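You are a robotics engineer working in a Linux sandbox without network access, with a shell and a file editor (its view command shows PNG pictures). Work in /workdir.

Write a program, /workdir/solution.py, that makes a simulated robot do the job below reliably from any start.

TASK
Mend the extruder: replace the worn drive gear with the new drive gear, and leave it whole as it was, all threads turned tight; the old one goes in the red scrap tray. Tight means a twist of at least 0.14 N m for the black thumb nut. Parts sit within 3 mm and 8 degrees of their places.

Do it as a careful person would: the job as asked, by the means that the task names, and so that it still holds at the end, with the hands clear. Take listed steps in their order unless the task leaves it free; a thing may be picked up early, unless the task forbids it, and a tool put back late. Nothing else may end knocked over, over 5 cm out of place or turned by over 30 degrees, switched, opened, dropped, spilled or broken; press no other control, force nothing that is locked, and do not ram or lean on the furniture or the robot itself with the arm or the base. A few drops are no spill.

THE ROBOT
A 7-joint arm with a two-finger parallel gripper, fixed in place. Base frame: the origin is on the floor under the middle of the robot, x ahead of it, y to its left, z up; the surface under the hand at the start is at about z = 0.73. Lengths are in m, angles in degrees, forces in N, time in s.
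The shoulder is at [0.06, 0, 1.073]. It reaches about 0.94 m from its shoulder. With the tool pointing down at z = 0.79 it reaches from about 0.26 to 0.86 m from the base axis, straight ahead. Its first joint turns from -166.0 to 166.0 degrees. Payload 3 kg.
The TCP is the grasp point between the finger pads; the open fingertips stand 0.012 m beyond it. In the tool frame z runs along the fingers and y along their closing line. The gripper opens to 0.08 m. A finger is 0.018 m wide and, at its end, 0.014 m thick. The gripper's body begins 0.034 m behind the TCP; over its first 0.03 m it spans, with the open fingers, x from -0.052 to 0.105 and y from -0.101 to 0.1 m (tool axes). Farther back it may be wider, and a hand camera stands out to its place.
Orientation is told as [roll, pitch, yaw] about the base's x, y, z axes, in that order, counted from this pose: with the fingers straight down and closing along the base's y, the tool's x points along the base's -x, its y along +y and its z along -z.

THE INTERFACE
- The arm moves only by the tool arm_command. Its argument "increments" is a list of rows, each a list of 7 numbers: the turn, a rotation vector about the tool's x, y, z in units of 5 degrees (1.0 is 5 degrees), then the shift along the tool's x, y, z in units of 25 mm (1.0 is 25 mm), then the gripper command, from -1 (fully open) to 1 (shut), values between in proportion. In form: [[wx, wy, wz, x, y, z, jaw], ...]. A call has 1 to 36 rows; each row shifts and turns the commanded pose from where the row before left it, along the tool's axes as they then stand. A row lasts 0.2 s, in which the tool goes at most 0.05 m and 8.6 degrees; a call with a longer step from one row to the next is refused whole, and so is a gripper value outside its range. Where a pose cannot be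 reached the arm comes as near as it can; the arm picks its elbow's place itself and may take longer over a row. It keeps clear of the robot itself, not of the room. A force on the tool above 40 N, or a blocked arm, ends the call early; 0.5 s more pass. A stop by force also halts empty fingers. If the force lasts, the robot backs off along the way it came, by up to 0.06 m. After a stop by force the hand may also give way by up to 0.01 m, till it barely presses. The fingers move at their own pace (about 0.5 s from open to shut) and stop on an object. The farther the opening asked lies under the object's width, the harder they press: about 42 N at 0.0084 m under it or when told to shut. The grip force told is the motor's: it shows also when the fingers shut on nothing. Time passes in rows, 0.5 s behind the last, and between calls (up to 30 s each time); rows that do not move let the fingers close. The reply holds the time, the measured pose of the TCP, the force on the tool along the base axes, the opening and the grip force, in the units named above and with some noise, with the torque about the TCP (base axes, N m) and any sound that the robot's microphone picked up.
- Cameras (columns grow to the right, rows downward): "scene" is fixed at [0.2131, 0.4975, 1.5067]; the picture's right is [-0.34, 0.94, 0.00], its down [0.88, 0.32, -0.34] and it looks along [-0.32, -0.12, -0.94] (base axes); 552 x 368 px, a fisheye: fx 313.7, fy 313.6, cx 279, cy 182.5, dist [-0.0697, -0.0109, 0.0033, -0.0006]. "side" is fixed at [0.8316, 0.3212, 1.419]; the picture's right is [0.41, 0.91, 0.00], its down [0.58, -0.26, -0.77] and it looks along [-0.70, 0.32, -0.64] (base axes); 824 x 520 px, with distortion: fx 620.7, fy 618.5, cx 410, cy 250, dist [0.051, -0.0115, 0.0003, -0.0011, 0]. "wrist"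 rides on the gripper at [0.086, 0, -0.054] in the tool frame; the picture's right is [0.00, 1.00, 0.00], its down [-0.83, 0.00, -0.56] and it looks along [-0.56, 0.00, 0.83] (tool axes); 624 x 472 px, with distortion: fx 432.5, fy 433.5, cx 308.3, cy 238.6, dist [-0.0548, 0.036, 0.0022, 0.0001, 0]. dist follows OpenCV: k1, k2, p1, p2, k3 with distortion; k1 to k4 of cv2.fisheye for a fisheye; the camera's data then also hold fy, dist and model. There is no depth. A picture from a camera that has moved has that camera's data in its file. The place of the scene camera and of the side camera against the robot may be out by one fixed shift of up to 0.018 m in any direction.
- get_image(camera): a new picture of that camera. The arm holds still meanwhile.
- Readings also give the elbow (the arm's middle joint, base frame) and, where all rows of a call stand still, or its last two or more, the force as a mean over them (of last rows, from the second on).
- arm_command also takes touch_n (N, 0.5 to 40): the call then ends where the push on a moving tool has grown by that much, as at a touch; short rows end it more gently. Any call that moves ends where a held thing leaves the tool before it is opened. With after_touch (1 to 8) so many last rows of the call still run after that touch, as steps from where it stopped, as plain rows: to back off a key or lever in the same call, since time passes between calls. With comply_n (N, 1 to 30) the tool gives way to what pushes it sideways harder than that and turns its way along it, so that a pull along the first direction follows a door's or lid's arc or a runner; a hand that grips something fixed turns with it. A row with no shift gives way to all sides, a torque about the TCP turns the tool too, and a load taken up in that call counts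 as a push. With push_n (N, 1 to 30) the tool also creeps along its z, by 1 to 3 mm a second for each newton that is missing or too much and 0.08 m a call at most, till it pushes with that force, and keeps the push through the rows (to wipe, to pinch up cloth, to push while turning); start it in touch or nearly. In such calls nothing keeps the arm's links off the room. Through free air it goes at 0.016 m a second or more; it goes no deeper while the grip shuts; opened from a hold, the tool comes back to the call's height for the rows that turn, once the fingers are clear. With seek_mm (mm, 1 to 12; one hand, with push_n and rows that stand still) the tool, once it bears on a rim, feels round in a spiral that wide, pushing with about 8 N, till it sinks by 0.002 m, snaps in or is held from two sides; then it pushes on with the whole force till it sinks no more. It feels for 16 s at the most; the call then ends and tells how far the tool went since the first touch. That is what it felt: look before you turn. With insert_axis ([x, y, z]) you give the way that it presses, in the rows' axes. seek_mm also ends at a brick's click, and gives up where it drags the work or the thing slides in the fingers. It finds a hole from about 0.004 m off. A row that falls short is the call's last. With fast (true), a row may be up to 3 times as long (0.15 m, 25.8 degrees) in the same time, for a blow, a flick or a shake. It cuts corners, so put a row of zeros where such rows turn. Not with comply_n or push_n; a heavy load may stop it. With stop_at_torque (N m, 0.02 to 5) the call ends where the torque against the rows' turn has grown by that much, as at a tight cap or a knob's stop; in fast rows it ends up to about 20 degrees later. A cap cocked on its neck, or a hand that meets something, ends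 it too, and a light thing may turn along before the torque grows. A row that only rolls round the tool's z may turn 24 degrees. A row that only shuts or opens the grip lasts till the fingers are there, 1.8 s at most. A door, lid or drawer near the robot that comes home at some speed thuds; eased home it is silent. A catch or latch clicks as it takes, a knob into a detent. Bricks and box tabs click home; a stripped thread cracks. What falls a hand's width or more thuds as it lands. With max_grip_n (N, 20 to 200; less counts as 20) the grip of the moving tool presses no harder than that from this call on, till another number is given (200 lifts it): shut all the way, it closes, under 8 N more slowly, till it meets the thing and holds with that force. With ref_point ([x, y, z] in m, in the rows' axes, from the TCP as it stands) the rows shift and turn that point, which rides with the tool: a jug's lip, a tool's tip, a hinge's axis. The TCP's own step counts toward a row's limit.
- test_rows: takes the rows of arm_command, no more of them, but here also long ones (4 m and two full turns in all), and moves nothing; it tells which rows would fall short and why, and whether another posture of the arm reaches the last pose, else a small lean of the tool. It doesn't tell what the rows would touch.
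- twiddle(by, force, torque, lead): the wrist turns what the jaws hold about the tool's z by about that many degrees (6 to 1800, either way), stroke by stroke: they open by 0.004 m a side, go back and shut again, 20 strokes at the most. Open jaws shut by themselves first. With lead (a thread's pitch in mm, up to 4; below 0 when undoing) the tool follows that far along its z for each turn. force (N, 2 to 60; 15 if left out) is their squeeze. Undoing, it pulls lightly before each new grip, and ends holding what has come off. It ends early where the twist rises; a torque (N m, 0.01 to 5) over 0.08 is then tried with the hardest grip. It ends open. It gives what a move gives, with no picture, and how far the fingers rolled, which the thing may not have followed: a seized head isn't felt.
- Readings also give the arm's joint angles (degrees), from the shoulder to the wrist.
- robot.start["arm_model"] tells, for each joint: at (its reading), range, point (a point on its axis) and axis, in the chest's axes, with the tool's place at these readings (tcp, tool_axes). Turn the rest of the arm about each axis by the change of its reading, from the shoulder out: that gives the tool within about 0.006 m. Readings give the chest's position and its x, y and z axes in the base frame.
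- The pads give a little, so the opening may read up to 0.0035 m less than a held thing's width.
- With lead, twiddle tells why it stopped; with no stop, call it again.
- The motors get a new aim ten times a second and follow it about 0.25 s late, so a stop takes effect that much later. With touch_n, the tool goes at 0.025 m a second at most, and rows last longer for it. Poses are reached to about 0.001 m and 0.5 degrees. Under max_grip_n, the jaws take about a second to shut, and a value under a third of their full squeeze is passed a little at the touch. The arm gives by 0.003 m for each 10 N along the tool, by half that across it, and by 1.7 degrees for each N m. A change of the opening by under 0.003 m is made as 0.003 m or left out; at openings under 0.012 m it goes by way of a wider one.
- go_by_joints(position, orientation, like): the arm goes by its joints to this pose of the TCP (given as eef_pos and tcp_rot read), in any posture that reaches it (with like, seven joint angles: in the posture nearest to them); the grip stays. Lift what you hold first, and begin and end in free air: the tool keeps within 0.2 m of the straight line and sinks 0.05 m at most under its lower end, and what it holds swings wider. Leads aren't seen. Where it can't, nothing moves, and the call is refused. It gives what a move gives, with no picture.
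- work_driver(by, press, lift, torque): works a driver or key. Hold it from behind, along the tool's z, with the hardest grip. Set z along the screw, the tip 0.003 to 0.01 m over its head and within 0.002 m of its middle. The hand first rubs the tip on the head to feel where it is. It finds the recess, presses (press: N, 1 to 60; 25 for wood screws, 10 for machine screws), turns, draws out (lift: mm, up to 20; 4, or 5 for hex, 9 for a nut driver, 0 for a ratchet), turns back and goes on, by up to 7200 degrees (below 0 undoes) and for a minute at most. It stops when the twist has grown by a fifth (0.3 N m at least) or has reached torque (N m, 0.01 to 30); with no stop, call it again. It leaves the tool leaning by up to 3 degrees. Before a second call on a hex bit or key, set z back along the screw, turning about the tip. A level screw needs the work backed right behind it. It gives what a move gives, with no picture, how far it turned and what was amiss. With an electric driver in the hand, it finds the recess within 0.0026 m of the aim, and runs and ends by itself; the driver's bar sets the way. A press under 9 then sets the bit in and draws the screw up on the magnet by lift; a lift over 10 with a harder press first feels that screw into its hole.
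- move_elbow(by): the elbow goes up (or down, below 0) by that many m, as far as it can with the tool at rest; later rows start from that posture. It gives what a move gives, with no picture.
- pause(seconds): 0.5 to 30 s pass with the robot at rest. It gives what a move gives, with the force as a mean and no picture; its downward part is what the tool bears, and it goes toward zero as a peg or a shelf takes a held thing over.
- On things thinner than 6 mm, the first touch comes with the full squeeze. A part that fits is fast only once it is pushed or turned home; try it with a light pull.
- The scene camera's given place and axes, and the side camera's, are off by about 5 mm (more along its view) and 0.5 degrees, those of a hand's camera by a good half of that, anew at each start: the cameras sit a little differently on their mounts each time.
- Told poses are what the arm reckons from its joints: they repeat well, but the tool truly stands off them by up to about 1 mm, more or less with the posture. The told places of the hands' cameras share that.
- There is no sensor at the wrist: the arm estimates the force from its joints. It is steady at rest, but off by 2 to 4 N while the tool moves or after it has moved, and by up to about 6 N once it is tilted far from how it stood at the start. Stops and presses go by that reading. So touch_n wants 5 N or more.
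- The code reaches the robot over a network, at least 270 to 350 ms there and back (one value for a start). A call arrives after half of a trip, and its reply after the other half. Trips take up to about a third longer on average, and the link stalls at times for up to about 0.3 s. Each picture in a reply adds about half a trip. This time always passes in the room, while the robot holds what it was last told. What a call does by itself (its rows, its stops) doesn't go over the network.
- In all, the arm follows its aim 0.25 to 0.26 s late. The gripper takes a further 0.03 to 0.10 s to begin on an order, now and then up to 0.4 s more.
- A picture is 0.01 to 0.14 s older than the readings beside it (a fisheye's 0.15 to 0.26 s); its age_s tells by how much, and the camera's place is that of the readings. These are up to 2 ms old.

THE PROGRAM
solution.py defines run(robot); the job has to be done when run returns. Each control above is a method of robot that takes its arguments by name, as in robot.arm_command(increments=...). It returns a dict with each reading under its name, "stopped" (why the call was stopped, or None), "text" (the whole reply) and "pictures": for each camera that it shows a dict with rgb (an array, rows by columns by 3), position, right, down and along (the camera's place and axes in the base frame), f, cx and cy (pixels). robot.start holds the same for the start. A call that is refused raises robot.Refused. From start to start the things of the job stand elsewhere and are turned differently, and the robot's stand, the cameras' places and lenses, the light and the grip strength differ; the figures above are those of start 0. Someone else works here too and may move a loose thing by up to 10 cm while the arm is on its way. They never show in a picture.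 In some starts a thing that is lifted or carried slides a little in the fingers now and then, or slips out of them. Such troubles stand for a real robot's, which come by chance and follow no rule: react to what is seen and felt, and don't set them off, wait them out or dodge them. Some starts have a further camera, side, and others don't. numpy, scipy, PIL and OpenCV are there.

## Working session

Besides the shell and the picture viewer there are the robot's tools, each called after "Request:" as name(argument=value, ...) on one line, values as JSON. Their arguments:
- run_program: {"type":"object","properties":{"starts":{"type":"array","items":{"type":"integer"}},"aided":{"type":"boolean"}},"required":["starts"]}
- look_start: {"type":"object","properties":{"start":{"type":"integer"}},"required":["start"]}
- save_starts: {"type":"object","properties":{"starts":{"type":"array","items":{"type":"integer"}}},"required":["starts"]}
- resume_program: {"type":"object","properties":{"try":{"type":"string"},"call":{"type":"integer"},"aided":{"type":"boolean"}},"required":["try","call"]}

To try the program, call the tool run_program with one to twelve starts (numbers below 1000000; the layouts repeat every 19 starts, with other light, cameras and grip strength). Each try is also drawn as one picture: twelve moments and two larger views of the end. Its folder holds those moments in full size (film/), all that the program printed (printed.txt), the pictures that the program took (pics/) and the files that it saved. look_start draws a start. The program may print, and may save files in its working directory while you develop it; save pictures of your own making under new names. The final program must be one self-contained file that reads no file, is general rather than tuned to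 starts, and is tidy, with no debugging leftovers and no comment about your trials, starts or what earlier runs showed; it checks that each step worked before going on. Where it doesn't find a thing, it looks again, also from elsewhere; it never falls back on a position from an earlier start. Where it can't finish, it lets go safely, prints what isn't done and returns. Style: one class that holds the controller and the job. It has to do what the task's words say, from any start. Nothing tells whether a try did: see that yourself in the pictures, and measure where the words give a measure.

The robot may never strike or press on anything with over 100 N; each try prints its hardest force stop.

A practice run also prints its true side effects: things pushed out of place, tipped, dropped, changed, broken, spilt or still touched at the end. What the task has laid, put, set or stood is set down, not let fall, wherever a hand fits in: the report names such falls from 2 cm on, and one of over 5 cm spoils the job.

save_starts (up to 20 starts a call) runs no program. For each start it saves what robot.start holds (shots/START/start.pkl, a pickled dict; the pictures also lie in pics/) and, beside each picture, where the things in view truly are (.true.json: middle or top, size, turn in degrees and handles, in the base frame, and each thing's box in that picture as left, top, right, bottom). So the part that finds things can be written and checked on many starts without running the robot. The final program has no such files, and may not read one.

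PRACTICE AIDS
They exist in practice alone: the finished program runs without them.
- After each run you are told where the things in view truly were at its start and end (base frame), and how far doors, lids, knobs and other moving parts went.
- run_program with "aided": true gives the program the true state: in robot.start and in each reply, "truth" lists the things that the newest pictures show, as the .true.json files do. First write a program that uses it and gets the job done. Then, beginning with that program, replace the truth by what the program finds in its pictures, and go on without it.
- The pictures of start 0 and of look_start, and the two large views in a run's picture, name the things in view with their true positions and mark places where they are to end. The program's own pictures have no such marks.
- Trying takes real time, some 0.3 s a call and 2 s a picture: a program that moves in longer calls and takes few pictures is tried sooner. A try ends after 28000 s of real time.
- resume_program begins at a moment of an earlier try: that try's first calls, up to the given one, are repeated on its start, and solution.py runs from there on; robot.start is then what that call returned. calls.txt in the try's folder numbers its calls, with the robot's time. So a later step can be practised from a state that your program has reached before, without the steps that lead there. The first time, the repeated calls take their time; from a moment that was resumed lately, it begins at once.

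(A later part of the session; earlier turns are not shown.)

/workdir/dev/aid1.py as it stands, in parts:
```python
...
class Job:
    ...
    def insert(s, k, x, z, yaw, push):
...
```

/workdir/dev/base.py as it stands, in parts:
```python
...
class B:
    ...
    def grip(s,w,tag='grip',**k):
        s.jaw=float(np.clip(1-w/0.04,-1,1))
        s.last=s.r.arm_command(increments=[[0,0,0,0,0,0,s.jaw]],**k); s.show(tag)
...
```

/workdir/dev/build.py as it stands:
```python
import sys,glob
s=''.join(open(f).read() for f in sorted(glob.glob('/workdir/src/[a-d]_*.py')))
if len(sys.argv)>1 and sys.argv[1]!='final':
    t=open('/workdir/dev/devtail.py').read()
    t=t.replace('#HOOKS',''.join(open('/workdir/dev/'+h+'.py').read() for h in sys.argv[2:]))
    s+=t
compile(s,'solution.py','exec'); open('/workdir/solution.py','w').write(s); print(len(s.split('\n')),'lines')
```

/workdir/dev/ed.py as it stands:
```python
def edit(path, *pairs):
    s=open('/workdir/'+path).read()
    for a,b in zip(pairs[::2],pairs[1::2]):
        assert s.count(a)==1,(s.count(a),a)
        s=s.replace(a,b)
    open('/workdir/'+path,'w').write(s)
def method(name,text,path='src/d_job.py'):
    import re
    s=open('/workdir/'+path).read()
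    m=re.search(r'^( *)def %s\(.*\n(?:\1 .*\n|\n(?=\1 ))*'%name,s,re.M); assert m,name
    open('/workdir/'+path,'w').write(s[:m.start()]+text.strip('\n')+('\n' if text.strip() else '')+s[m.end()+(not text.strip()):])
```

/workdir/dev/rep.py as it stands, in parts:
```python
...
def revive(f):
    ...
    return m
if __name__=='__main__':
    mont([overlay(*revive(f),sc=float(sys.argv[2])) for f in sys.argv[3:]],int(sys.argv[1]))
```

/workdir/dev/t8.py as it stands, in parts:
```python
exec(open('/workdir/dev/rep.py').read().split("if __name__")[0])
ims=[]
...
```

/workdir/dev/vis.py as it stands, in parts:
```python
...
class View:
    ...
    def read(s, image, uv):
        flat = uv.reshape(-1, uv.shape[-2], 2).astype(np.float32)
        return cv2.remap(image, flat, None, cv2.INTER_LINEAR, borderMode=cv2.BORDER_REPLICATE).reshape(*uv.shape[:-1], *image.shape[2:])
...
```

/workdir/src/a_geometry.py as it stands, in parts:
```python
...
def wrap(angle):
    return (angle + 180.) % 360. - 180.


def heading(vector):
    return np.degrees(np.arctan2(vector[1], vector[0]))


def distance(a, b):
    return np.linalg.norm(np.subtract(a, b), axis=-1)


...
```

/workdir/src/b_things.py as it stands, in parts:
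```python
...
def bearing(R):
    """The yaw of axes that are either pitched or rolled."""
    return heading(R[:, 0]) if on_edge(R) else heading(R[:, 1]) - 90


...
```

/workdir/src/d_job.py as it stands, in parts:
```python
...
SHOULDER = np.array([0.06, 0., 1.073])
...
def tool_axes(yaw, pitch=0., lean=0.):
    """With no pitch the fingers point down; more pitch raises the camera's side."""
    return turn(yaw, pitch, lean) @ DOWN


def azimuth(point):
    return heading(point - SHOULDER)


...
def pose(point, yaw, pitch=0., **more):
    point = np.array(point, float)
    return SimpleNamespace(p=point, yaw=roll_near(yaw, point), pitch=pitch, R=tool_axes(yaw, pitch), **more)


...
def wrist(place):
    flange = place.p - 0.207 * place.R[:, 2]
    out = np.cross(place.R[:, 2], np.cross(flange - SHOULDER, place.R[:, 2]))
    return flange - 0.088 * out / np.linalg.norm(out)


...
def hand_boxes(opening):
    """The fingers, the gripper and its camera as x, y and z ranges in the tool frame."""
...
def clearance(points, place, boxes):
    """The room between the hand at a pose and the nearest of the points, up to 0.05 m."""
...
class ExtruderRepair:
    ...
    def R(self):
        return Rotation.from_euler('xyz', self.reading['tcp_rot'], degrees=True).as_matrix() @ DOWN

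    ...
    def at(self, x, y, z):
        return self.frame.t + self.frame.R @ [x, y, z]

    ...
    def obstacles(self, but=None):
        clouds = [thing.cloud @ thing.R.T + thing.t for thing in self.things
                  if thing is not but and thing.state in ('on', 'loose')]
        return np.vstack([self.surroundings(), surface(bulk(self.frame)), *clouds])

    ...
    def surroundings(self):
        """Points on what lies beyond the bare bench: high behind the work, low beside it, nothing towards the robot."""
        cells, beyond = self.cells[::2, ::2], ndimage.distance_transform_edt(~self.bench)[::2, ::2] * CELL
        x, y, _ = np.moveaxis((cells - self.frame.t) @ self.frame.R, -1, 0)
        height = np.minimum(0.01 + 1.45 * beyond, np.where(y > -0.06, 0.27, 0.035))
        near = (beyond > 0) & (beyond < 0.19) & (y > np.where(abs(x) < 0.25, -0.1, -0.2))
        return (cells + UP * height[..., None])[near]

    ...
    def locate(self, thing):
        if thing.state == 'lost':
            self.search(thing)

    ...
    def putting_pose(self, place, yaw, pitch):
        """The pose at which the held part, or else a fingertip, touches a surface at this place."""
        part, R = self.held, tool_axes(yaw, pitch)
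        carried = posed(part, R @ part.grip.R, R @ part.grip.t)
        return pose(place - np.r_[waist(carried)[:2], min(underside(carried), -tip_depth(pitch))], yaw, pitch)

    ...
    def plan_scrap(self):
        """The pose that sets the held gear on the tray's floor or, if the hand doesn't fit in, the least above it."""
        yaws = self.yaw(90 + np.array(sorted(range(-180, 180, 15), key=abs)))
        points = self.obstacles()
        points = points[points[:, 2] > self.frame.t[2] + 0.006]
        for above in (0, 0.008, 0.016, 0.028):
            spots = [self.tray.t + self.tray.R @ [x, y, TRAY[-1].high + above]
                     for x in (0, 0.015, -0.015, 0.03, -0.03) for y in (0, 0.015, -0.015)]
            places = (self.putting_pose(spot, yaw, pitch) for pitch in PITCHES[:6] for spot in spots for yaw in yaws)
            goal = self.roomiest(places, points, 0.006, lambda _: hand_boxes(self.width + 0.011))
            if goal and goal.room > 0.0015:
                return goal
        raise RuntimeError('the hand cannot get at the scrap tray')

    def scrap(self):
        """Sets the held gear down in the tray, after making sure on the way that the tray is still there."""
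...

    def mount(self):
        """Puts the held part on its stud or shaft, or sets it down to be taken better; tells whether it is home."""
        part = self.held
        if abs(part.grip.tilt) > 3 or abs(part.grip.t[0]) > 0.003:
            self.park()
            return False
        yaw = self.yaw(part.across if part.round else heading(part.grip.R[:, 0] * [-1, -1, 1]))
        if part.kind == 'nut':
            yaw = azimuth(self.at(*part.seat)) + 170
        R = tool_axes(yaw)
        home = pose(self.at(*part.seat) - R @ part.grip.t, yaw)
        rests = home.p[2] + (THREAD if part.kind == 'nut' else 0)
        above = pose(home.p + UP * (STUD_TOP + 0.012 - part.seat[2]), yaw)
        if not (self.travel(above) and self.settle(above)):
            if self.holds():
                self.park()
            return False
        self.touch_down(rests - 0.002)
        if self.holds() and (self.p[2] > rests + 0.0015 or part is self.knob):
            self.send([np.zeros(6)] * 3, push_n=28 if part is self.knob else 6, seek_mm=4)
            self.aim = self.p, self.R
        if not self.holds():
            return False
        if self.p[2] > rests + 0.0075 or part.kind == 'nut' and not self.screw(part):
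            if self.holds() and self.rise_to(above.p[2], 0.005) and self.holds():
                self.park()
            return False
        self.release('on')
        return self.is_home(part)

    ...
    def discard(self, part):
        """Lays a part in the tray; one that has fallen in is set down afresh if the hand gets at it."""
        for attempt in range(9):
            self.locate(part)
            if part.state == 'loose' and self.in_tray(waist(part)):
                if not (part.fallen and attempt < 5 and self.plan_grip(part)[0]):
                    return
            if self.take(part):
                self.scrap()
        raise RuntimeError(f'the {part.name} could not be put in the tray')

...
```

```bash
cd /workdir && grep -A14 "> scrap" runs/043_start122/log.txt | grep -v picture | cut -c1-170 | head -14; echo; grep -A40 "> check$" runs/043_start125/log.txt | grep -v picture | cut -c1-170; grep "scrap tray" runs/043_start125/log.txt | cut -c1-170; echo; grep -h "seen\|~" runs/043_start126/log.txt | cut -c1-200 | head -20
```

```text
 337.0 #181  > scrap
 344.0 #187   > put pose([0.2489, 0.8224, 0.7694] y76 p-20 room 0.0035) 0 0
 345.8 #188    > touch_down 0.7664
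 348.4 #189    < touch_down 0.7655 
 351.4 #192    track worn gear loose [0.2497, 0.8241, 0.7438] tilt 0 yaw -13 | true err [-4.3, -20.9, 2.9] tilt 90 yaw -13.0
 351.4 #192 > install new gear
 351.4 #192  > pick_up new gear
 351.4 #192   > inspect new gear
 359.9 #198    seen new gear loose [0.0861, 0.7125, 0.7398] tilt 0 yaw 1 | true err [0.1, 0.5, 0.9] tilt 0 yaw -150.0
 359.9 #198   > plan_grip new gear

 771.6 #422 > check
 776.2 #425  > inspect worn gear
 779.9 #428   track scrap tray lost [0.5766, -0.4176, 0.7419] tilt 0 yaw -151 | true err [-2.4, -0.6, -0.1] tilt 0 yaw 29.0
 783.8 #430   seen worn gear loose [0.5789, -0.4154, 0.7433] tilt 0 yaw -138 | true err [-0.1, 0.6, 0.3] tilt 0 yaw -138.0
 783.8 #430  > discard worn gear
 783.8 #430   > pick_up worn gear
 783.8 #430    > inspect worn gear
 791.8 #434     seen worn gear loose [0.579, -0.4155, 0.7433] tilt 0 yaw -138 | true err [-0.0, 0.5, 0.3] tilt 0 yaw -138.0
 791.8 #434    > plan_grip worn gear
 791.8 #434    < plan_grip (pose([0.579, -0.4155, 0.7514] y-48 p0 room 0.0103), 0.0264) 
 796.9 #438    track worn gear loose [0.5789, -0.4158, 0.7433] tilt 0 yaw -138 | true err [-0.1, 0.2, 0.3] tilt 0 yaw -138.0
 796.9 #438    > grasp worn gear pose([0.5789, -0.4158, 0.7514] y-48 p0)
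 804.6 #443    < grasp True worn gear held [0.5789, -0.4158, 0.7433] tilt 0 yaw -138 | true err [-0.1, 0.2, -0.7] tilt 0 yaw -138.0
 806.4 #444   < pick_up True 
 806.4 #444   > scrap
 806.4 #444    > search scrap tray
 806.4 #444     > glance [0.577, -0.418, 0.91] -38.9493 scrap tray
 809.5 #447      found scrap tray loose [0.5795, -0.4166, 0.7419] tilt 0 yaw -151 | true err [0.5, 0.4, -0.1] tilt 0 yaw 29.0
 809.5 #447     > inspect scrap tray
 817.7 #452      seen scrap tray loose [0.58, -0.4164, 0.7419] tilt 0 yaw -152 | true err [1.0, 0.6, -0.1] tilt 0 yaw 29.0
 817.7 #452    < search None scrap tray loose [0.58, -0.4164, 0.7419] tilt 0 yaw -152 | true err [1.0, 0.6, -0.1] tilt 0 yaw 29.0
 824.8 #458    > put pose([0.5796, -0.416, 0.7511] y-48 p0 room 0.0083) 0 0
 826.5 #459     > touch_down 0.7481
 829.2 #460     < touch_down 0.7510 
 832.2 #463     track scrap tray loose [0.5796, -0.4163, 0.7419] tilt 0 yaw -151 | true err [-0.4, 0.7, -0.1] tilt 0 yaw 29.0
 832.2 #463     track worn gear loose [0.5792, -0.4167, 0.7433] tilt 0 yaw -138 | true err [-0.8, 0.3, 0.3] tilt 0 yaw -138.0
 832.2 #463 > withdraw
  36.8 #23  found scrap tray loose [0.5779, -0.4156, 0.7419] tilt 0 yaw -151 | true err [-1.1, 0.4, -0.1] tilt 0 yaw 29.0
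 342.2 #192    track scrap tray loose [0.5766, -0.4176, 0.7419] tilt 0 yaw -151 | true err [-2.4, -0.6, -0.1] tilt 0 yaw 29.0
 779.9 #428   track scrap tray lost [0.5766, -0.4176, 0.7419] tilt 0 yaw -151 | true err [-2.4, -0.6, -0.1] tilt 0 yaw 29.0
 806.4 #444    > search scrap tray
 806.4 #444     > glance [0.577, -0.418, 0.91] -38.9493 scrap tray
 809.5 #447      found scrap tray loose [0.5795, -0.4166, 0.7419] tilt 0 yaw -151 | true err [0.5, 0.4, -0.1] tilt 0 yaw 29.0
 809.5 #447     > inspect scrap tray
 817.7 #452      seen scrap tray loose [0.58, -0.4164, 0.7419] tilt 0 yaw -152 | true err [1.0, 0.6, -0.1] tilt 0 yaw 29.0
 817.7 #452    < search None scrap tray loose [0.58, -0.4164, 0.7419] tilt 0 yaw -152 | true err [1.0, 0.6, -0.1] tilt 0 yaw 29.0
 832.2 #463     track scrap tray loose [0.5796, -0.4163, 0.7419] tilt 0 yaw -151 | true err [-0.4, 0.7, -0.1] tilt 0 yaw 29.0

  46.4 #28      ~ ['heard: pop']  [0.2286, 0.6151, 0.8418] F [-0.8, -1.7, -0.7] w 0.0229
 352.1 #194    seen new gear loose [0.1403, 0.6332, 0.7391] tilt 0 yaw -8 | true err [0.3, -0.8, 0.1] tilt 0 yaw 70.0
 384.5 #216    seen new gear loose [0.3982, 0.5301, 0.7391] tilt 0 yaw 32 | true err [0.2, -0.9, 0.1] tilt 0 yaw 111.0
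 410.4 #233      ~ [] stopped in row 3: it sank and bears again, or is held from two sides; the commanded pose is now the measured one [0.2283, 0.6139, 0.796] F [-1.5, -0.4, -2.3] w 0.0128
 430.0 #243    seen cover loose [0.0669, 0.476, 0.7342] tilt 0 yaw -98 | true err [0.9, 0.0, 0.2] tilt 0 yaw -98.0
 503.4 #272    seen first thumb nut loose [0.0813, 0.576, 0.7365] tilt 0 yaw 66 | true err [0.3, -0.0, -0.5] tilt 0 yaw -171.0
 625.5 #332       ~ [] stopped in row 5: the torque grew by the amount asked; the commanded pose is now the measured one [0.1906, 0.6207, 0.8198] F [-0.6, 0.5, -1.5] w 0.0187
 637.7 #338       ~ [] stopped in row 2: the torque grew by the amount asked; the commanded pose is now the measured one [0.1899, 0.6207, 0.8201] F [-0.3, -0.3, -0.5] w 0.0185
 654.9 #347    seen second thumb nut loose [0.169, 0.4819, 0.7365] tilt 0 yaw 72 | true err [1.0, -0.1, -0.5] tilt 0 yaw -166.0
 680.1 #361      ~ [] stopped in row 3: it sank and bears again, or is held from two sides; the commanded pose is now the measured one [0.2672, 0.6099, 0.8266] F [-1.2, -0.3, -0.9] w 0.0187
 780.0 #409       ~ [] stopped in row 3: the torque grew by the amount asked; the commanded pose is now the measured one [0.2669, 0.6095, 0.8199] F [0.2, 0.1, -0.9] w 0.0187
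 791.5 #415       ~ [] stopped in row 3: the torque grew by the amount asked; the commanded pose is now the measured one [0.267, 0.6093, 0.8202] F [-1.3, 1.4, -0.4] w 0.0187
 808.5 #424    seen feed knob loose [0.1577, 0.5446, 0.7379] tilt 0 yaw -98 | true err [0.7, -0.4, -1.1] tilt 0 yaw -98.0
 835.3 #441      ~ ['heard: snap'] stopped in row 3: it sank and bears again, or is held from two sides; the commanded pose is now the measured one [0.2293, 0.615, 0.8211] F [-2.2, -3.1, 0.7] w 0.0229
 872.2 #459   seen worn gear loose [0.2811, 0.529, 0.7431] tilt 0 yaw -8 | true err [1.1, -1.0, 0.1] tilt 0 yaw -7.0
```

```bash
cd /workdir && export OMP_NUM_THREADS=1 && ls runs/043_start122 | grep scrap; cat > dev/t1.py <<'EOF'
exec(open('/workdir/dev/rep.py').read().split("if __name__")[0])
import glob,time
job,view,d=revive(sorted(glob.glob('runs/043_start122/v*scrap.pkl'))[0])
s=job
pts=s.obstacles(); pts=pts[pts[:,2]>s.frame.t[2]+0.006]
sur=s.surroundings(); rest=pts[len(sur):]
res=[]
t=time.time()
for pitch in (0,-10,-15,-20,-25,10):
  for x in (0,.015,.03,.036):
    for y in (-.024,-.012,0,.012,.024):
      for yaw in range(0,180,10):
        pl=s.putting_pose(s.tray.t+s.tray.R@[x,y,0.004],s.yaw(yaw),pitch)
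        b=hand_boxes(s.width+0.011)
        res.append((clearance(pts,pl,b),clearance(sur,pl,b),distance(wrist(pl),SHOULDER),pitch,x,y,yaw))
res.sort(reverse=True)
print(time.time()-t, bearing(s.tray.R), s.width)
print(np.round([r for r in res if r[2]<0.712][:6],4))
print(np.round([r for r in res if r[2]<0.72][:4],4))
EOF
python dev/t1.py
```

```text
v015_discard-scrap.pkl
v016_discard-scrap.pkl
v017_discard-scrap-put.pkl
6.1622419357299805 0.044495631734420726 0.02
[[-1.200e-03  3.670e-02  7.107e-01 -2.000e+01  1.500e-02 -1.200e-02
   7.000e+01]
 [-3.100e-03  2.930e-02  7.115e-01 -2.500e+01  1.500e-02  0.000e+00
   8.000e+01]
 [-3.900e-03  3.320e-02  7.098e-01 -2.500e+01  0.000e+00  0.000e+00
   9.000e+01]
 [-4.200e-03  4.160e-02  7.106e-01 -2.000e+01  1.500e-02 -1.200e-02
   8.000e+01]
 [-4.800e-03  2.440e-02  7.116e-01 -2.500e+01  1.500e-02  0.000e+00
   7.000e+01]
 [-5.400e-03  3.700e-02  7.076e-01 -2.000e+01  0.000e+00 -1.200e-02
   7.000e+01]]
[[-1.200e-03  3.670e-02  7.107e-01 -2.000e+01  1.500e-02 -1.200e-02
   7.000e+01]
 [-1.300e-03  4.210e-02  7.196e-01 -1.500e+01  0.000e+00 -1.200e-02
   8.000e+01]
 [-1.700e-03  3.740e-02  7.198e-01 -1.500e+01  0.000e+00 -1.200e-02
   7.000e+01]
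 [-3.100e-03  2.930e-02  7.115e-01 -2.500e+01  1.500e-02  0.000e+00
   8.000e+01]]
```

```bash
cd /workdir && export OMP_NUM_THREADS=1 && python - <<'EOF'
import sys; sys.path.insert(0,'dev')
from ed import *
edit('src/d_job.py',
'for above in (0, 0.008, 0.016, 0.028):','for above in np.arange(0, 0.03, 0.004):',
'''        for attempt in range(9):
            self.locate(part)
''','''        for attempt in range(9):
            self.locate(self.tray)
            self.locate(part)
''',
'''        yaw = self.yaw(part.across if part.round else heading(part.grip.R[:, 0] * [-1, -1, 1]))
        if part.kind == 'nut':
            yaw = azimuth(self.at(*part.seat)) + 170
        R = tool_axes(yaw)
        home = pose(self.at(*part.seat) - R @ part.grip.t, yaw)
''','''        yaw = self.mounting_yaw(part)
        home = pose(self.at(*part.seat) - tool_axes(yaw) @ part.grip.t, yaw)
''',
'''    def mount(self):''','''    def mounting_yaw(self, part):
        """The hand's yaw for putting a held part on: so that it is turned as it was, where the fingers have room."""
        if part.kind == 'nut':
            return azimuth(self.at(*part.seat)) + 170
        as_it_was = heading(part.grip.R[:, 0] * [-1, -1, 1])
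        keep = part is self.cover or part is self.knob and abs(wrap(as_it_was - part.across)) < 45
        return self.yaw(as_it_was if keep else part.across)

    def mount(self):''')
EOF
python dev/build.py dev h_drop; python -c "import solution"
```

```text
1575 lines
```

Request:
run_program(starts=[131,132,133,134,135,136,137,141], aided=true)

```text
start 131: the program ran to its end; ended at 1322 s after 703 calls; force stops 0; side effects: none; picture: runs/044_start131/film.png
truly, at the start (base frame, m): new drive gear middle [0.237, 0.756, 0.739], turned 105.0 degrees; extruder cover middle [0.323, 0.694, 0.801], turned -4.0 degrees; black thumb nut middle [0.284, 0.697, 0.813], turned -4.0 degrees; black thumb nut middle [0.362, 0.692, 0.813], turned -4.0 degrees; feed knob middle [0.323, 0.694, 0.817], turned -4.0 degrees; worn drive gear middle [0.323, 0.694, 0.786], turned -4.0 degrees; red scrap tray top [0.372, 0.601, 0.734], turned -51.0 degrees; blue fuse middle [-0.043, 0.67, 0.749], turned -4.0 degrees; red fuse middle [-0.095, 0.673, 0.749], turned -4.0 degrees; grey relay middle [-0.066, 0.72, 0.753], turned -4.0 degrees; fuse holder middle [-0.066, 0.724, 0.738], turned -4.0 degrees; green terminal plug middle [-0.063, 0.773, 0.748], turned -4.0 degrees
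truly, at the end (base frame, m): new drive gear middle [0.323, 0.694, 0.786], turned -105.0 degrees; extruder cover middle [0.323, 0.695, 0.801], turned -4.0 degrees; black thumb nut middle [0.284, 0.697, 0.813], turned -97.0 degrees; black thumb nut middle [0.362, 0.692, 0.813], turned -119.0 degrees; feed knob middle [0.323, 0.694, 0.817], turned -77.0 degrees; worn drive gear middle [0.372, 0.603, 0.743], turned -19.0 degrees; red scrap tray top [0.372, 0.601, 0.734], turned -51.0 degrees; red scrap tray middle [0.372, 0.601, 0.742], turned -51.0 degrees; extruder leaflet middle [0.41, 0.923, 0.863], turned -3.0 degrees; blue fuse middle [-0.043, 0.67, 0.749], turned -4.0 degrees
405 new ge dropped [-90, 56, 88] -> loose [-91, 57, 13] tilt 0 (true 0 err 4)
443 new ge dropped [-91, 57, 89] -> loose [-93, 36, 6] tilt 90 (true 90 err 3)
629 cover sought -> loose [191, -139, 4] tilt 0 (true 0 err 2)
1069 feed k dropped [-30, -31, 107] -> loose [-150, -168, 12] tilt 90 (true 90 err 3)
1130 feed k dropped [-86, -89, 61] -> loose [-96, -207, 8] tilt 0 (true 0 err 4)
1175 feed k dropped [-97, -206, 47] -> loose [-100, -210, 8] tilt 0 (true 0 err 5)
The extruder is mended and the worn gear is in the scrap tray.
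time 1322 calls 703 pictures 106 cpu 36

start 132: the program ran to its end; ended at 1079 s after 617 calls; force stops 0; side effects: none; picture: runs/044_start132/film.png
truly, at the start (base frame, m): new drive gear middle [0.566, 0.467, 0.739], turned 148.0 degrees; extruder cover middle [0.554, 0.538, 0.801], turned -35.0 degrees; black thumb nut middle [0.522, 0.561, 0.813], turned -35.0 degrees; black thumb nut middle [0.586, 0.516, 0.813], turned -35.0 degrees; feed knob middle [0.554, 0.538, 0.817], turned -35.0 degrees; worn drive gear middle [0.554, 0.538, 0.786], turned -35.0 degrees; red scrap tray top [0.446, 0.57, 0.734], turned -70.0 degrees; blue fuse middle [0.229, 0.709, 0.749], turned -35.0 degrees; red scrap tray middle [0.446, 0.57, 0.742], turned -70.0 degrees; red fuse middle [0.186, 0.738, 0.749], turned -35.0 degrees; grey relay middle [0.235, 0.763, 0.753], turned -35.0 degrees; fuse holder middle [0.237, 0.766, 0.738], turned -35.0 degrees
truly, at the end (base frame, m): new drive gear middle [0.554, 0.538, 0.786], turned 163.0 degrees; extruder cover middle [0.555, 0.538, 0.801], turned -35.0 degrees; black thumb nut middle [0.522, 0.561, 0.813], turned -121.0 degrees; black thumb nut middle [0.586, 0.516, 0.813], turned 93.0 degrees; feed knob middle [0.554, 0.538, 0.817], turned -35.0 degrees; worn drive gear middle [0.448, 0.568, 0.741], turned 146.0 degrees; red scrap tray top [0.446, 0.571, 0.734], turned -70.0 degrees; red scrap tray middle [0.446, 0.571, 0.742], turned -70.0 degrees; extruder leaflet middle [0.743, 0.681, 0.863], turned -31.0 degrees; blue fuse middle [0.229, 0.709, 0.749], turned -35.0 degrees
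376 worn g dropped [-71, -24, 128] -> loose [-41, -143, 6] tilt 90 (true 90 err 1)
515 new ge dropped [-120, -139, 88] -> loose [-94, -149, 6] tilt 90 (true 90 err 2)
587 new ge dropped [-127, -142, 43] -> loose [-127, -142, 13] tilt 0 (true 0 err 1)
1004 feed k dropped [0, -99, 48] -> loose [-6, -97, 8] tilt 0 (true 0 err 2)
The extruder is mended and the worn gear is in the scrap tray.
time 1079 calls 617 pictures 83 cpu 32

start 133: the program ran to its end; ended at 997 s after 564 calls; force stops 0; side effects: none; picture: runs/044_start133/film.png
truly, at the start (base frame, m): new drive gear middle [0.188, 0.586, 0.739], turned -101.0 degrees; extruder cover middle [0.284, 0.689, 0.801], turned -11.0 degrees; black thumb nut middle [0.246, 0.697, 0.813], turned -11.0 degrees; black thumb nut middle [0.322, 0.682, 0.813], turned -11.0 degrees; feed knob middle [0.284, 0.689, 0.817], turned -11.0 degrees; worn drive gear middle [0.284, 0.689, 0.786], turned -11.0 degrees; red scrap tray top [0.474, 0.672, 0.734], turned -11.0 degrees
truly, at the end (base frame, m): new drive gear middle [0.284, 0.69, 0.786], turned -134.0 degrees; extruder cover middle [0.284, 0.69, 0.801], turned -11.0 degrees; black thumb nut middle [0.246, 0.697, 0.813], turned -87.0 degrees; black thumb nut middle [0.158, 0.609, 0.74], turned -58.0 degrees; feed knob middle [0.258, 0.593, 0.739], turned -101.0 degrees; worn drive gear middle [0.474, 0.673, 0.743], turned -11.0 degrees; red scrap tray top [0.474, 0.673, 0.734], turned -11.0 degrees; grey relay middle [-0.099, 0.766, 0.753], turned -11.0 degrees; fuse holder middle [-0.098, 0.77, 0.738], turned -11.0 degrees; green terminal plug middle [-0.088, 0.819, 0.748], turned -11.0 degrees; red scrap tray middle [0.474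, 0.673, 0.742], turned -11.0 degrees; extruder leaflet middle [0.265, 0.937, 0.863], turned -10.0 degrees
70 feed k dropped [0, 0, 106] -> on [0, 0, 86] tilt 0 (true 0 err 3)
102 feed k dropped [0, -100, 58] -> loose [-7, -100, 8] tilt 0 (true 0 err 2)
345 second dropped [-100, -60, 85] -> loose [-140, -68, 3] tilt 180 (true 180 err 0)
438 new ge dropped [-74, -119, 89] -> loose [-52, -141, 6] tilt 90 (true 90 err 1)
518 new ge dropped [-52, -63, 112] -> loose [-59, -86, 6] tilt 90 (true 90 err 1)
555 new ge dropped [-53, -106, 52] -> loose [-54, -105, 6] tilt 90 (true 90 err 1)
636 new ge dropped [-71, -114, 62] -> loose [-42, -106, 5] tilt 180 (true 180 err 2)
Stopped, as row 1 steps farther than a row can; nothing moved. Not done: put on the second thumb nut; put on the feed knob; check the work.
Traceback (most recent call last):
  File "solution.py", line 1572, in run
    try: job.run()
         ~~~~~~~^^
  File "solution.py", line 1470, in run
    self.withdraw()
    ~~~~~~~~~~~~~^^
  File "solution.py", line 1539, in g
    try: r = f(s, *a, **k)
             ~^^^^^^^^^^^^
  File "solution.py", line 1452, in withdraw
    self.rise_to(max(self.p[2], BENCH + 0.2))
    ~~~~~~~~~~~~^^^^^^^^^^^^^^^^^^^^^^^^^^^^^
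  File "solution.py", line 643, in rise_to
    return self.shift(UP * (z - self.aim[0][2]), step)
           ~~~~~~~~~~^^^^^^^^^^^^^^^^^^^^^^^^^^^^^^^^^
  File "solution.py", line 640, in shift
    return self.move(goal, step, **options)
           ~~~~~~~~~^^^^^^^^^^^^^^^^^^^^^^^
  File "solution.py", line 631, in move
    if not self.send(steps, **options):
           ~~~~~~~~~^^^^^^^^^^^^^^^^^^
  File "solution.py", line 1557, in send
    return _send(s,steps,**k)
  File "solution.py", line 614, in send
    self.reading = self.robot.arm_command(increments=rows.tolist(), **options)
                   ~~~~~~~~~~~~~~~~~~~~~~^^^^^^^^^^^^^^^^^^^^^^^^^^^^^^^^^^^^^
  File "solution.py", line 1494, in call
    r = getattr(s.r, name)(**k); s.calls += 1; s.last = r
Refused: row 1 steps farther than a row can; nothing moved

time 995 calls 562 pictures 83 cpu 29

start 134: the program ran to its end; ended at 1272 s after 705 calls; force stops 0; side effects: none; picture: runs/044_start134/film.png
truly, at the start (base frame, m): new drive gear middle [0.232, 0.69, 0.739], turned 121.0 degrees; extruder cover middle [0.319, 0.723, 0.801], turned -9.0 degrees; black thumb nut middle [0.281, 0.729, 0.813], turned -9.0 degrees; black thumb nut middle [0.358, 0.717, 0.813], turned -9.0 degrees; feed knob middle [0.319, 0.723, 0.817], turned -9.0 degrees; worn drive gear middle [0.319, 0.723, 0.786], turned -9.0 degrees; red scrap tray top [0.425, 0.743, 0.734], turned -133.0 degrees
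truly, at the end (base frame, m): new drive gear middle [0.319, 0.723, 0.786], turned -39.0 degrees; extruder cover middle [0.319, 0.723, 0.801], turned -9.0 degrees; black thumb nut middle [0.281, 0.729, 0.813], turned -91.0 degrees; black thumb nut middle [0.358, 0.717, 0.813], turned 86.0 degrees; feed knob middle [0.319, 0.723, 0.817], turned -34.0 degrees; worn drive gear middle [0.419, 0.732, 0.743], turned -70.0 degrees; red scrap tray top [0.425, 0.743, 0.734], turned -133.0 degrees; red scrap tray middle [0.425, 0.743, 0.742], turned -133.0 degrees; extruder leaflet middle [0.326, 0.937, 0.863], turned -9.0 degrees
81 feed k dropped [0, -23, 107] -> loose [-11, -132, 8] tilt 0 (true 0 err 3)
208 first  sought -> loose [41, -81, 10] tilt 0 (true 0 err 1)
351 cover dropped [0, 0, 100] -> on [0, 0, 71] tilt 0 (true 0 err 1)
385 cover dropped [65, -55, 103] -> loose [37, -42, 4] tilt 0 (true 0 err 113)
642 cover dropped [18, -34, 104] -> loose [33, -60, 4] tilt 0 (true 180 err 0)
935 second dropped [-79, -119, 60] -> loose [-87, -90, 3] tilt 180 (true 180 err 1)
1018 second dropped [84, -92, 73] -> loose [84, -91, 9] tilt 90 (true 90 err 1)
1057 second dropped [77, -89, 49] -> loose [99, -99, 10] tilt 0 (true 0 err 1)
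The extruder is mended and the worn gear is in the scrap tray.
time 1272 calls 705 pictures 104 cpu 48

start 135: the program ran to its end; ended at 770 s after 409 calls; force stops 0; side effects: none; picture: runs/044_start135/film.png
truly, at the start (base frame, m): new drive gear middle [0.0, 0.648, 0.739], turned -39.0 degrees; extruder cover middle [0.051, 0.728, 0.801], turned 10.0 degrees; black thumb nut middle [0.013, 0.721, 0.813], turned 10.0 degrees; black thumb nut middle [0.09, 0.735, 0.813], turned 10.0 degrees; feed knob middle [0.051, 0.728, 0.817], turned 10.0 degrees; red scrap tray top [0.174, 0.779, 0.734], turned -107.0 degrees
truly, at the end (base frame, m): new drive gear middle [0.051, 0.728, 0.786], turned -39.0 degrees; extruder cover middle [0.051, 0.728, 0.801], turned 10.0 degrees; black thumb nut middle [0.013, 0.721, 0.813], turned -76.0 degrees; black thumb nut middle [-0.087, 0.633, 0.74], turned 76.0 degrees; feed knob middle [0.068, 0.63, 0.739], turned -80.0 degrees; worn drive gear middle [0.177, 0.779, 0.743], turned 70.0 degrees; red scrap tray top [0.174, 0.779, 0.734], turned -107.0 degrees; extruder leaflet middle [-0.032, 0.943, 0.863], turned 9.0 degrees; red scrap tray middle [0.174, 0.779, 0.742], turned -107.0 degrees
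342 cover dropped [0, 0, 103] -> on [0, 0, 72] tilt 1 (true 0 err 1)
379 cover dropped [-81, -180, 55] -> loose [-85, -180, 4] tilt 0 (true 0 err 1)
730 second dropped [-141, -60, 61] -> loose [-134, -15, 3] tilt 180 (true 180 err 1)
Stopped, as row 1 steps farther than a row can; nothing moved. Not done: put on the second thumb nut; put on the feed knob; check the work.
Traceback (most recent call last):
  File "solution.py", line 1572, in run
    try: job.run()
         ~~~~~~~^^
  File "solution.py", line 1470, in run
    self.withdraw()
    ~~~~~~~~~~~~~^^
  File "solution.py", line 1539, in g
    try: r = f(s, *a, **k)
             ~^^^^^^^^^^^^
  File "solution.py", line 1452, in withdraw
    self.rise_to(max(self.p[2], BENCH + 0.2))
    ~~~~~~~~~~~~^^^^^^^^^^^^^^^^^^^^^^^^^^^^^
  File "solution.py", line 643, in rise_to
    return self.shift(UP * (z - self.aim[0][2]), step)
           ~~~~~~~~~~^^^^^^^^^^^^^^^^^^^^^^^^^^^^^^^^^
  File "solution.py", line 640, in shift
    return self.move(goal, step, **options)
           ~~~~~~~~~^^^^^^^^^^^^^^^^^^^^^^^
  File "solution.py", line 631, in move
    if not self.send(steps, **options):
           ~~~~~~~~~^^^^^^^^^^^^^^^^^^
  File "solution.py", line 1557, in send
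    return _send(s,steps,**k)
  File "solution.py", line 614, in send
    self.reading = self.robot.arm_command(increments=rows.tolist(), **options)
                   ~~~~~~~~~~~~~~~~~~~~~~^^^^^^^^^^^^^^^^^^^^^^^^^^^^^^^^^^^^^
  File "solution.py", line 1494, in call
    r = getattr(s.r, name)(**k); s.calls += 1; s.last = r
Refused: row 1 steps farther than a row can; nothing moved

time 769 calls 407 pictures 49 cpu 21

start 136: the program ran to its end; ended at 1178 s after 657 calls; force stops 0; side effects: none; picture: runs/044_start136/film.png
truly, at the start (base frame, m): new drive gear middle [0.04, 0.678, 0.739], turned 26.0 degrees; extruder cover middle [0.251, 0.675, 0.801], turned -5.0 degrees; black thumb nut middle [0.212, 0.679, 0.813], turned -5.0 degrees; black thumb nut middle [0.29, 0.672, 0.813], turned -5.0 degrees; feed knob middle [0.251, 0.675, 0.817], turned -5.0 degrees; red scrap tray top [0.18, 0.582, 0.734], turned 176.0 degrees; blue fuse middle [-0.116, 0.661, 0.749], turned -5.0 degrees; red fuse middle [-0.168, 0.665, 0.749], turned -5.0 degrees; grey relay middle [-0.138, 0.711, 0.753], turned -5.0 degrees; fuse holder middle [-0.137, 0.715, 0.738], turned -5.0 degrees; green terminal plug middle [-0.133, 0.764, 0.748], turned -5.0 degrees
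truly, at the end (base frame, m): new drive gear middle [0.251, 0.675, 0.786], turned 26.0 degrees; extruder cover middle [0.252, 0.676, 0.801], turned -5.0 degrees; black thumb nut middle [0.212, 0.679, 0.813], turned 152.0 degrees; black thumb nut middle [0.29, 0.672, 0.813], turned -109.0 degrees; feed knob middle [0.251, 0.675, 0.817], turned 53.0 degrees; worn drive gear middle [0.184, 0.583, 0.743], turned 14.0 degrees; red scrap tray top [0.18, 0.582, 0.734], turned 176.0 degrees; red scrap tray middle [0.18, 0.582, 0.742], turned 176.0 degrees; extruder leaflet middle [0.205, 0.861, 0.863], turned 7.0 degrees; blue fuse middle [-0.116, 0.661, 0.749], turned -5.0 degrees
223 first  dropped [51, -30, 109] -> loose [51, -160, 3] tilt 180 (true 0 err 178)
366 cover dropped [98, -98, 104] -> loose [103, -100, 4] tilt 0 (true 0 err 157)
554 first  dropped [23, -200, 54] -> loose [23, -200, 9] tilt 90 (true 90 err 1)
593 first  dropped [12, -194, 58] -> loose [-13, -197, 3] tilt 180 (true 90 err 54)
680 first  dropped [-165, -51, 70] -> loose [-157, -42, 3] tilt 180 (true 180 err 0)
720 first  sought -> loose [-162, -67, 3] tilt 180 (true 180 err 0)
The extruder is mended and the worn gear is in the scrap tray.
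time 1178 calls 657 pictures 92 cpu 32

start 137: the program ran to its end; ended at 991 s after 618 calls; force stops 0; side effects: none; picture: runs/044_start137/film.png
truly, at the start (base frame, m): new drive gear middle [0.59, -0.374, 0.739], turned -28.0 degrees; extruder cover middle [0.533, -0.396, 0.801], turned -99.0 degrees; black thumb nut middle [0.539, -0.357, 0.813], turned -99.0 degrees; black thumb nut middle [0.527, -0.434, 0.813], turned -99.0 degrees; feed knob middle [0.533, -0.396, 0.817], turned -99.0 degrees; red scrap tray top [0.432, -0.403, 0.734], turned -110.0 degrees; blue fuse middle [0.546, -0.029, 0.749], turned -99.0 degrees; red fuse middle [0.554, 0.023, 0.749], turned -99.0 degrees; grey relay middle [0.598, -0.011, 0.753], turned -99.0 degrees; fuse holder middle [0.601, -0.012, 0.738], turned -99.0 degrees; green terminal plug middle [0.651, -0.02, 0.748], turned -99.0 degrees
truly, at the end (base frame, m): new drive gear middle [0.533, -0.395, 0.786], turned -30.0 degrees; extruder cover middle [0.33, -0.525, 0.734], turned 171.0 degrees; black thumb nut middle [0.451, -0.524, 0.737], turned 119.0 degrees; black thumb nut middle [0.409, -0.275, 0.737], turned 126.0 degrees; feed knob middle [0.49, -0.287, 0.739], turned 170.0 degrees; worn drive gear middle [0.436, -0.403, 0.741], turned 81.0 degrees; red scrap tray top [0.43, -0.403, 0.734], turned -111.0 degrees; red scrap tray middle [0.43, -0.403, 0.742], turned -111.0 degrees; extruder leaflet middle [0.773, -0.358, 0.863], turned -100.0 degrees; blue fuse middle [0.546, -0.029, 0.749], turned -99.0 degrees
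329 cover dropped [160, -160, 54] -> loose [162, -163, 4] tilt 0 (true 0 err 0)
365 worn g dropped [24, -99, 127] -> loose [44, -50, 6] tilt 90 (true 90 err 2)
642 cover dropped [160, -158, 13] -> loose [160, -160, 4] tilt 0 (true 0 err 1)
680 cover dropped [160, -157, 25] -> loose [158, -158, 4] tilt 0 (true 0 err 0)
868 cover dropped [160, -171, 54] -> loose [160, -173, 4] tilt 0 (true 0 err 0)
Stopped, as the cover could not be put on. Not done: put on the cover; put on the first thumb nut; put on the second thumb nut; put on the feed knob; check the work.
time 991 calls 618 pictures 118 cpu 54

start 141: the program ran to its end; ended at 601 s after 317 calls; force stops 0; side effects: ext worn was dropped, not set down; picture: runs/044_start141/film.png
truly, at the start (base frame, m): new drive gear middle [0.086, 0.712, 0.739], turned -150.0 degrees; extruder cover middle [0.172, 0.768, 0.801], turned 1.0 degrees; black thumb nut middle [0.134, 0.767, 0.813], turned 1.0 degrees; black thumb nut middle [0.211, 0.769, 0.813], turned 1.0 degrees; feed knob middle [0.172, 0.768, 0.817], turned 1.0 degrees; red scrap tray top [0.234, 0.838, 0.734], turned 0.0 degrees
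truly, at the end (base frame, m): new drive gear middle [0.086, 0.712, 0.739], turned -150.0 degrees; extruder cover middle [0.354, 0.713, 0.734], turned -89.0 degrees; black thumb nut middle [0.254, 0.691, 0.737], turned -161.0 degrees; black thumb nut middle [0.095, 0.647, 0.737], turned -154.0 degrees; feed knob middle [0.176, 0.669, 0.739], turned -89.0 degrees; worn drive gear middle [0.216, 0.888, 0.737], turned 3.0 degrees; red scrap tray top [0.235, 0.837, 0.734], turned 0.0 degrees; red scrap tray middle [0.235, 0.837, 0.742], turned 0.0 degrees; extruder leaflet middle [0.179, 0.994, 0.863], turned 1.0 degrees; blue fuse middle [-0.19, 0.729, 0.749], turned 2.0 degrees
351 worn g dropped [0, 0, 126] -> on [0, 0, 61] tilt 0 (true 0 err 0)
497 worn g dropped [47, 66, 81] -> loose [-389, 73, 6] tilt 90 (unseen)
524 worn g sought -> loose [-385, 57, 5] tilt 180 (unseen)
544 worn g sought -> loose [-390, 65, 6] tilt 90 (unseen)
Stopped, as the hand cannot get at the worn gear. Not done: put the worn gear in the scrap tray; put on the new gear; put on the cover; put on the first thumb nut; put on the second thumb nut; put on the feed knob; check the work.
time 601 calls 317 pictures 65 cpu 42
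```

```bash
cd /workdir && tail -12 runs/044_start133/log.txt | cut -c1-200; tail -3 runs/044_start133/calls.txt | cut -c1-300; echo; tail -8 runs/044_start135/log.txt | cut -c1-200; echo; grep -A200 "> install cover" runs/044_start137/log.txt | grep -v "picture\|> inspect\|> plan_grip\|pick_up" | cut -c1-150 | sed -n '20,48p'
```

```text
 969.3 #547   track second thumb nut loose [0.1334, 0.6494, 0.7366] tilt 180 yaw 69 | true err [-0.6, 0.4, -0.3] tilt 180 yaw -4.0
 969.3 #547   > grasp second thumb nut pose([0.1324, 0.6494, 0.7463] y169 p-25)
 977.0 #552   < grasp True second thumb nut held [0.1334, 0.6494, 0.7366] tilt 180 yaw 69 | true err [-0.6, 0.4, -0.3] tilt 180 yaw -4.0
 978.9 #553  < pick_up True 
 978.9 #553  > mount
 978.9 #553   > park
 983.4 #556    picture 82
 983.4 #556    > put pose([0.154, 0.6083, 0.745] y190 p48) -90 0
 985.3 #557     > touch_down 0.7420
 988.0 #558     < touch_down 0.7449 
 988.0 #558     > lay_flat
 995.4 #562 > withdraw
560 992.1 s arm_command
561 994.1 s arm_command
562 995.4 s arm_command

 752.5 #398  > mount
 752.5 #398   > park
 757.3 #401    picture 48
 757.3 #401    > put pose([-0.0899, 0.6424, 0.7449] y192 p48) -90 0
 759.2 #402     > touch_down 0.7419
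 761.9 #403     < touch_down 0.7447 
 761.9 #403     > lay_flat
 769.4 #407 > withdraw

 534.8 #307   > park
 536.0 #309    > put pose([0.3495, -0.5285, 0.7455] y-9 p10) 0 0
 537.8 #310     > touch_down 0.7425
 540.8 #311     < touch_down 0.7453 
 543.9 #314     track cover loose [0.3501, -0.5291, 0.7343] tilt 0 yaw 171 | true err [0.1, -0.1, 0.3] tilt 0 yaw 170.0
 543.9 #314  < mount False 
 550.5 #319    seen cover loose [0.3501, -0.5291, 0.7343] tilt 0 yaw 171 | true err [0.1, -0.1, 0.3] tilt 0 yaw 170.0
 550.5 #319   < plan_grip (pose([0.3496, -0.529, 0.7448] y-9 p10 room 0.0203), 0.0395) 
 557.3 #323   track cover loose [0.3501, -0.5291, 0.7343] tilt 0 yaw 171 | true err [0.1, -0.1, 0.3] tilt 0 yaw 170.0
 557.3 #323   > grasp cover pose([0.3496, -0.529, 0.7448] y-9 p10)
 563.6 #327   < grasp True cover held [0.3501, -0.5291, 0.7343] tilt 0 yaw 171 | true err [0.1, -0.1, -0.7] tilt 0 yaw 170.0
 565.4 #328  > mount
 565.4 #328   > park
 566.7 #330    > put pose([0.3493, -0.5284, 0.7446] y-9 p10) 0 0
 568.5 #331     > touch_down 0.7416
 571.0 #332     < touch_down 0.7448 
 574.0 #335     track cover loose [0.3501, -0.5291, 0.7343] tilt 0 yaw 171 | true err [0.1, -0.1, 0.3] tilt 0 yaw 170.0
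 574.0 #335  < mount False 
 580.6 #340    seen cover loose [0.35, -0.5289, 0.7343] tilt 0 yaw 171 | true err [0.0, 0.1, 0.3] tilt 0 yaw 170.0
 580.6 #340   < plan_grip (pose([0.3495, -0.5288, 0.7448] y-9 p10 room 0.0203), 0.0395) 
 586.9 #344   track cover loose [0.35, -0.5289, 0.7343] tilt 0 yaw 171 | true err [0.0, 0.1, 0.3] tilt 0 yaw 170.0
 586.9 #344   > grasp cover pose([0.3495, -0.5288, 0.7448] y-9 p10)
 593.0 #348   < grasp True cover held [0.35, -0.5289, 0.7343] tilt 0 yaw 171 | true err [0.0, 0.1, -0.7] tilt 0 yaw 170.0
 594.9 #349  > mount
 594.9 #349   > park
 596.1 #351    > put pose([0.3495, -0.5285, 0.7447] y-9 p10) 0 0
 598.0 #352     > touch_down 0.7417
 600.5 #353     < touch_down 0.7443 
 603.6 #356     track cover loose [0.3497, -0.5293, 0.7343] tilt 0 yaw 171 | true err [-0.3, -1.3, 0.3] tilt 0 yaw 170.0
```

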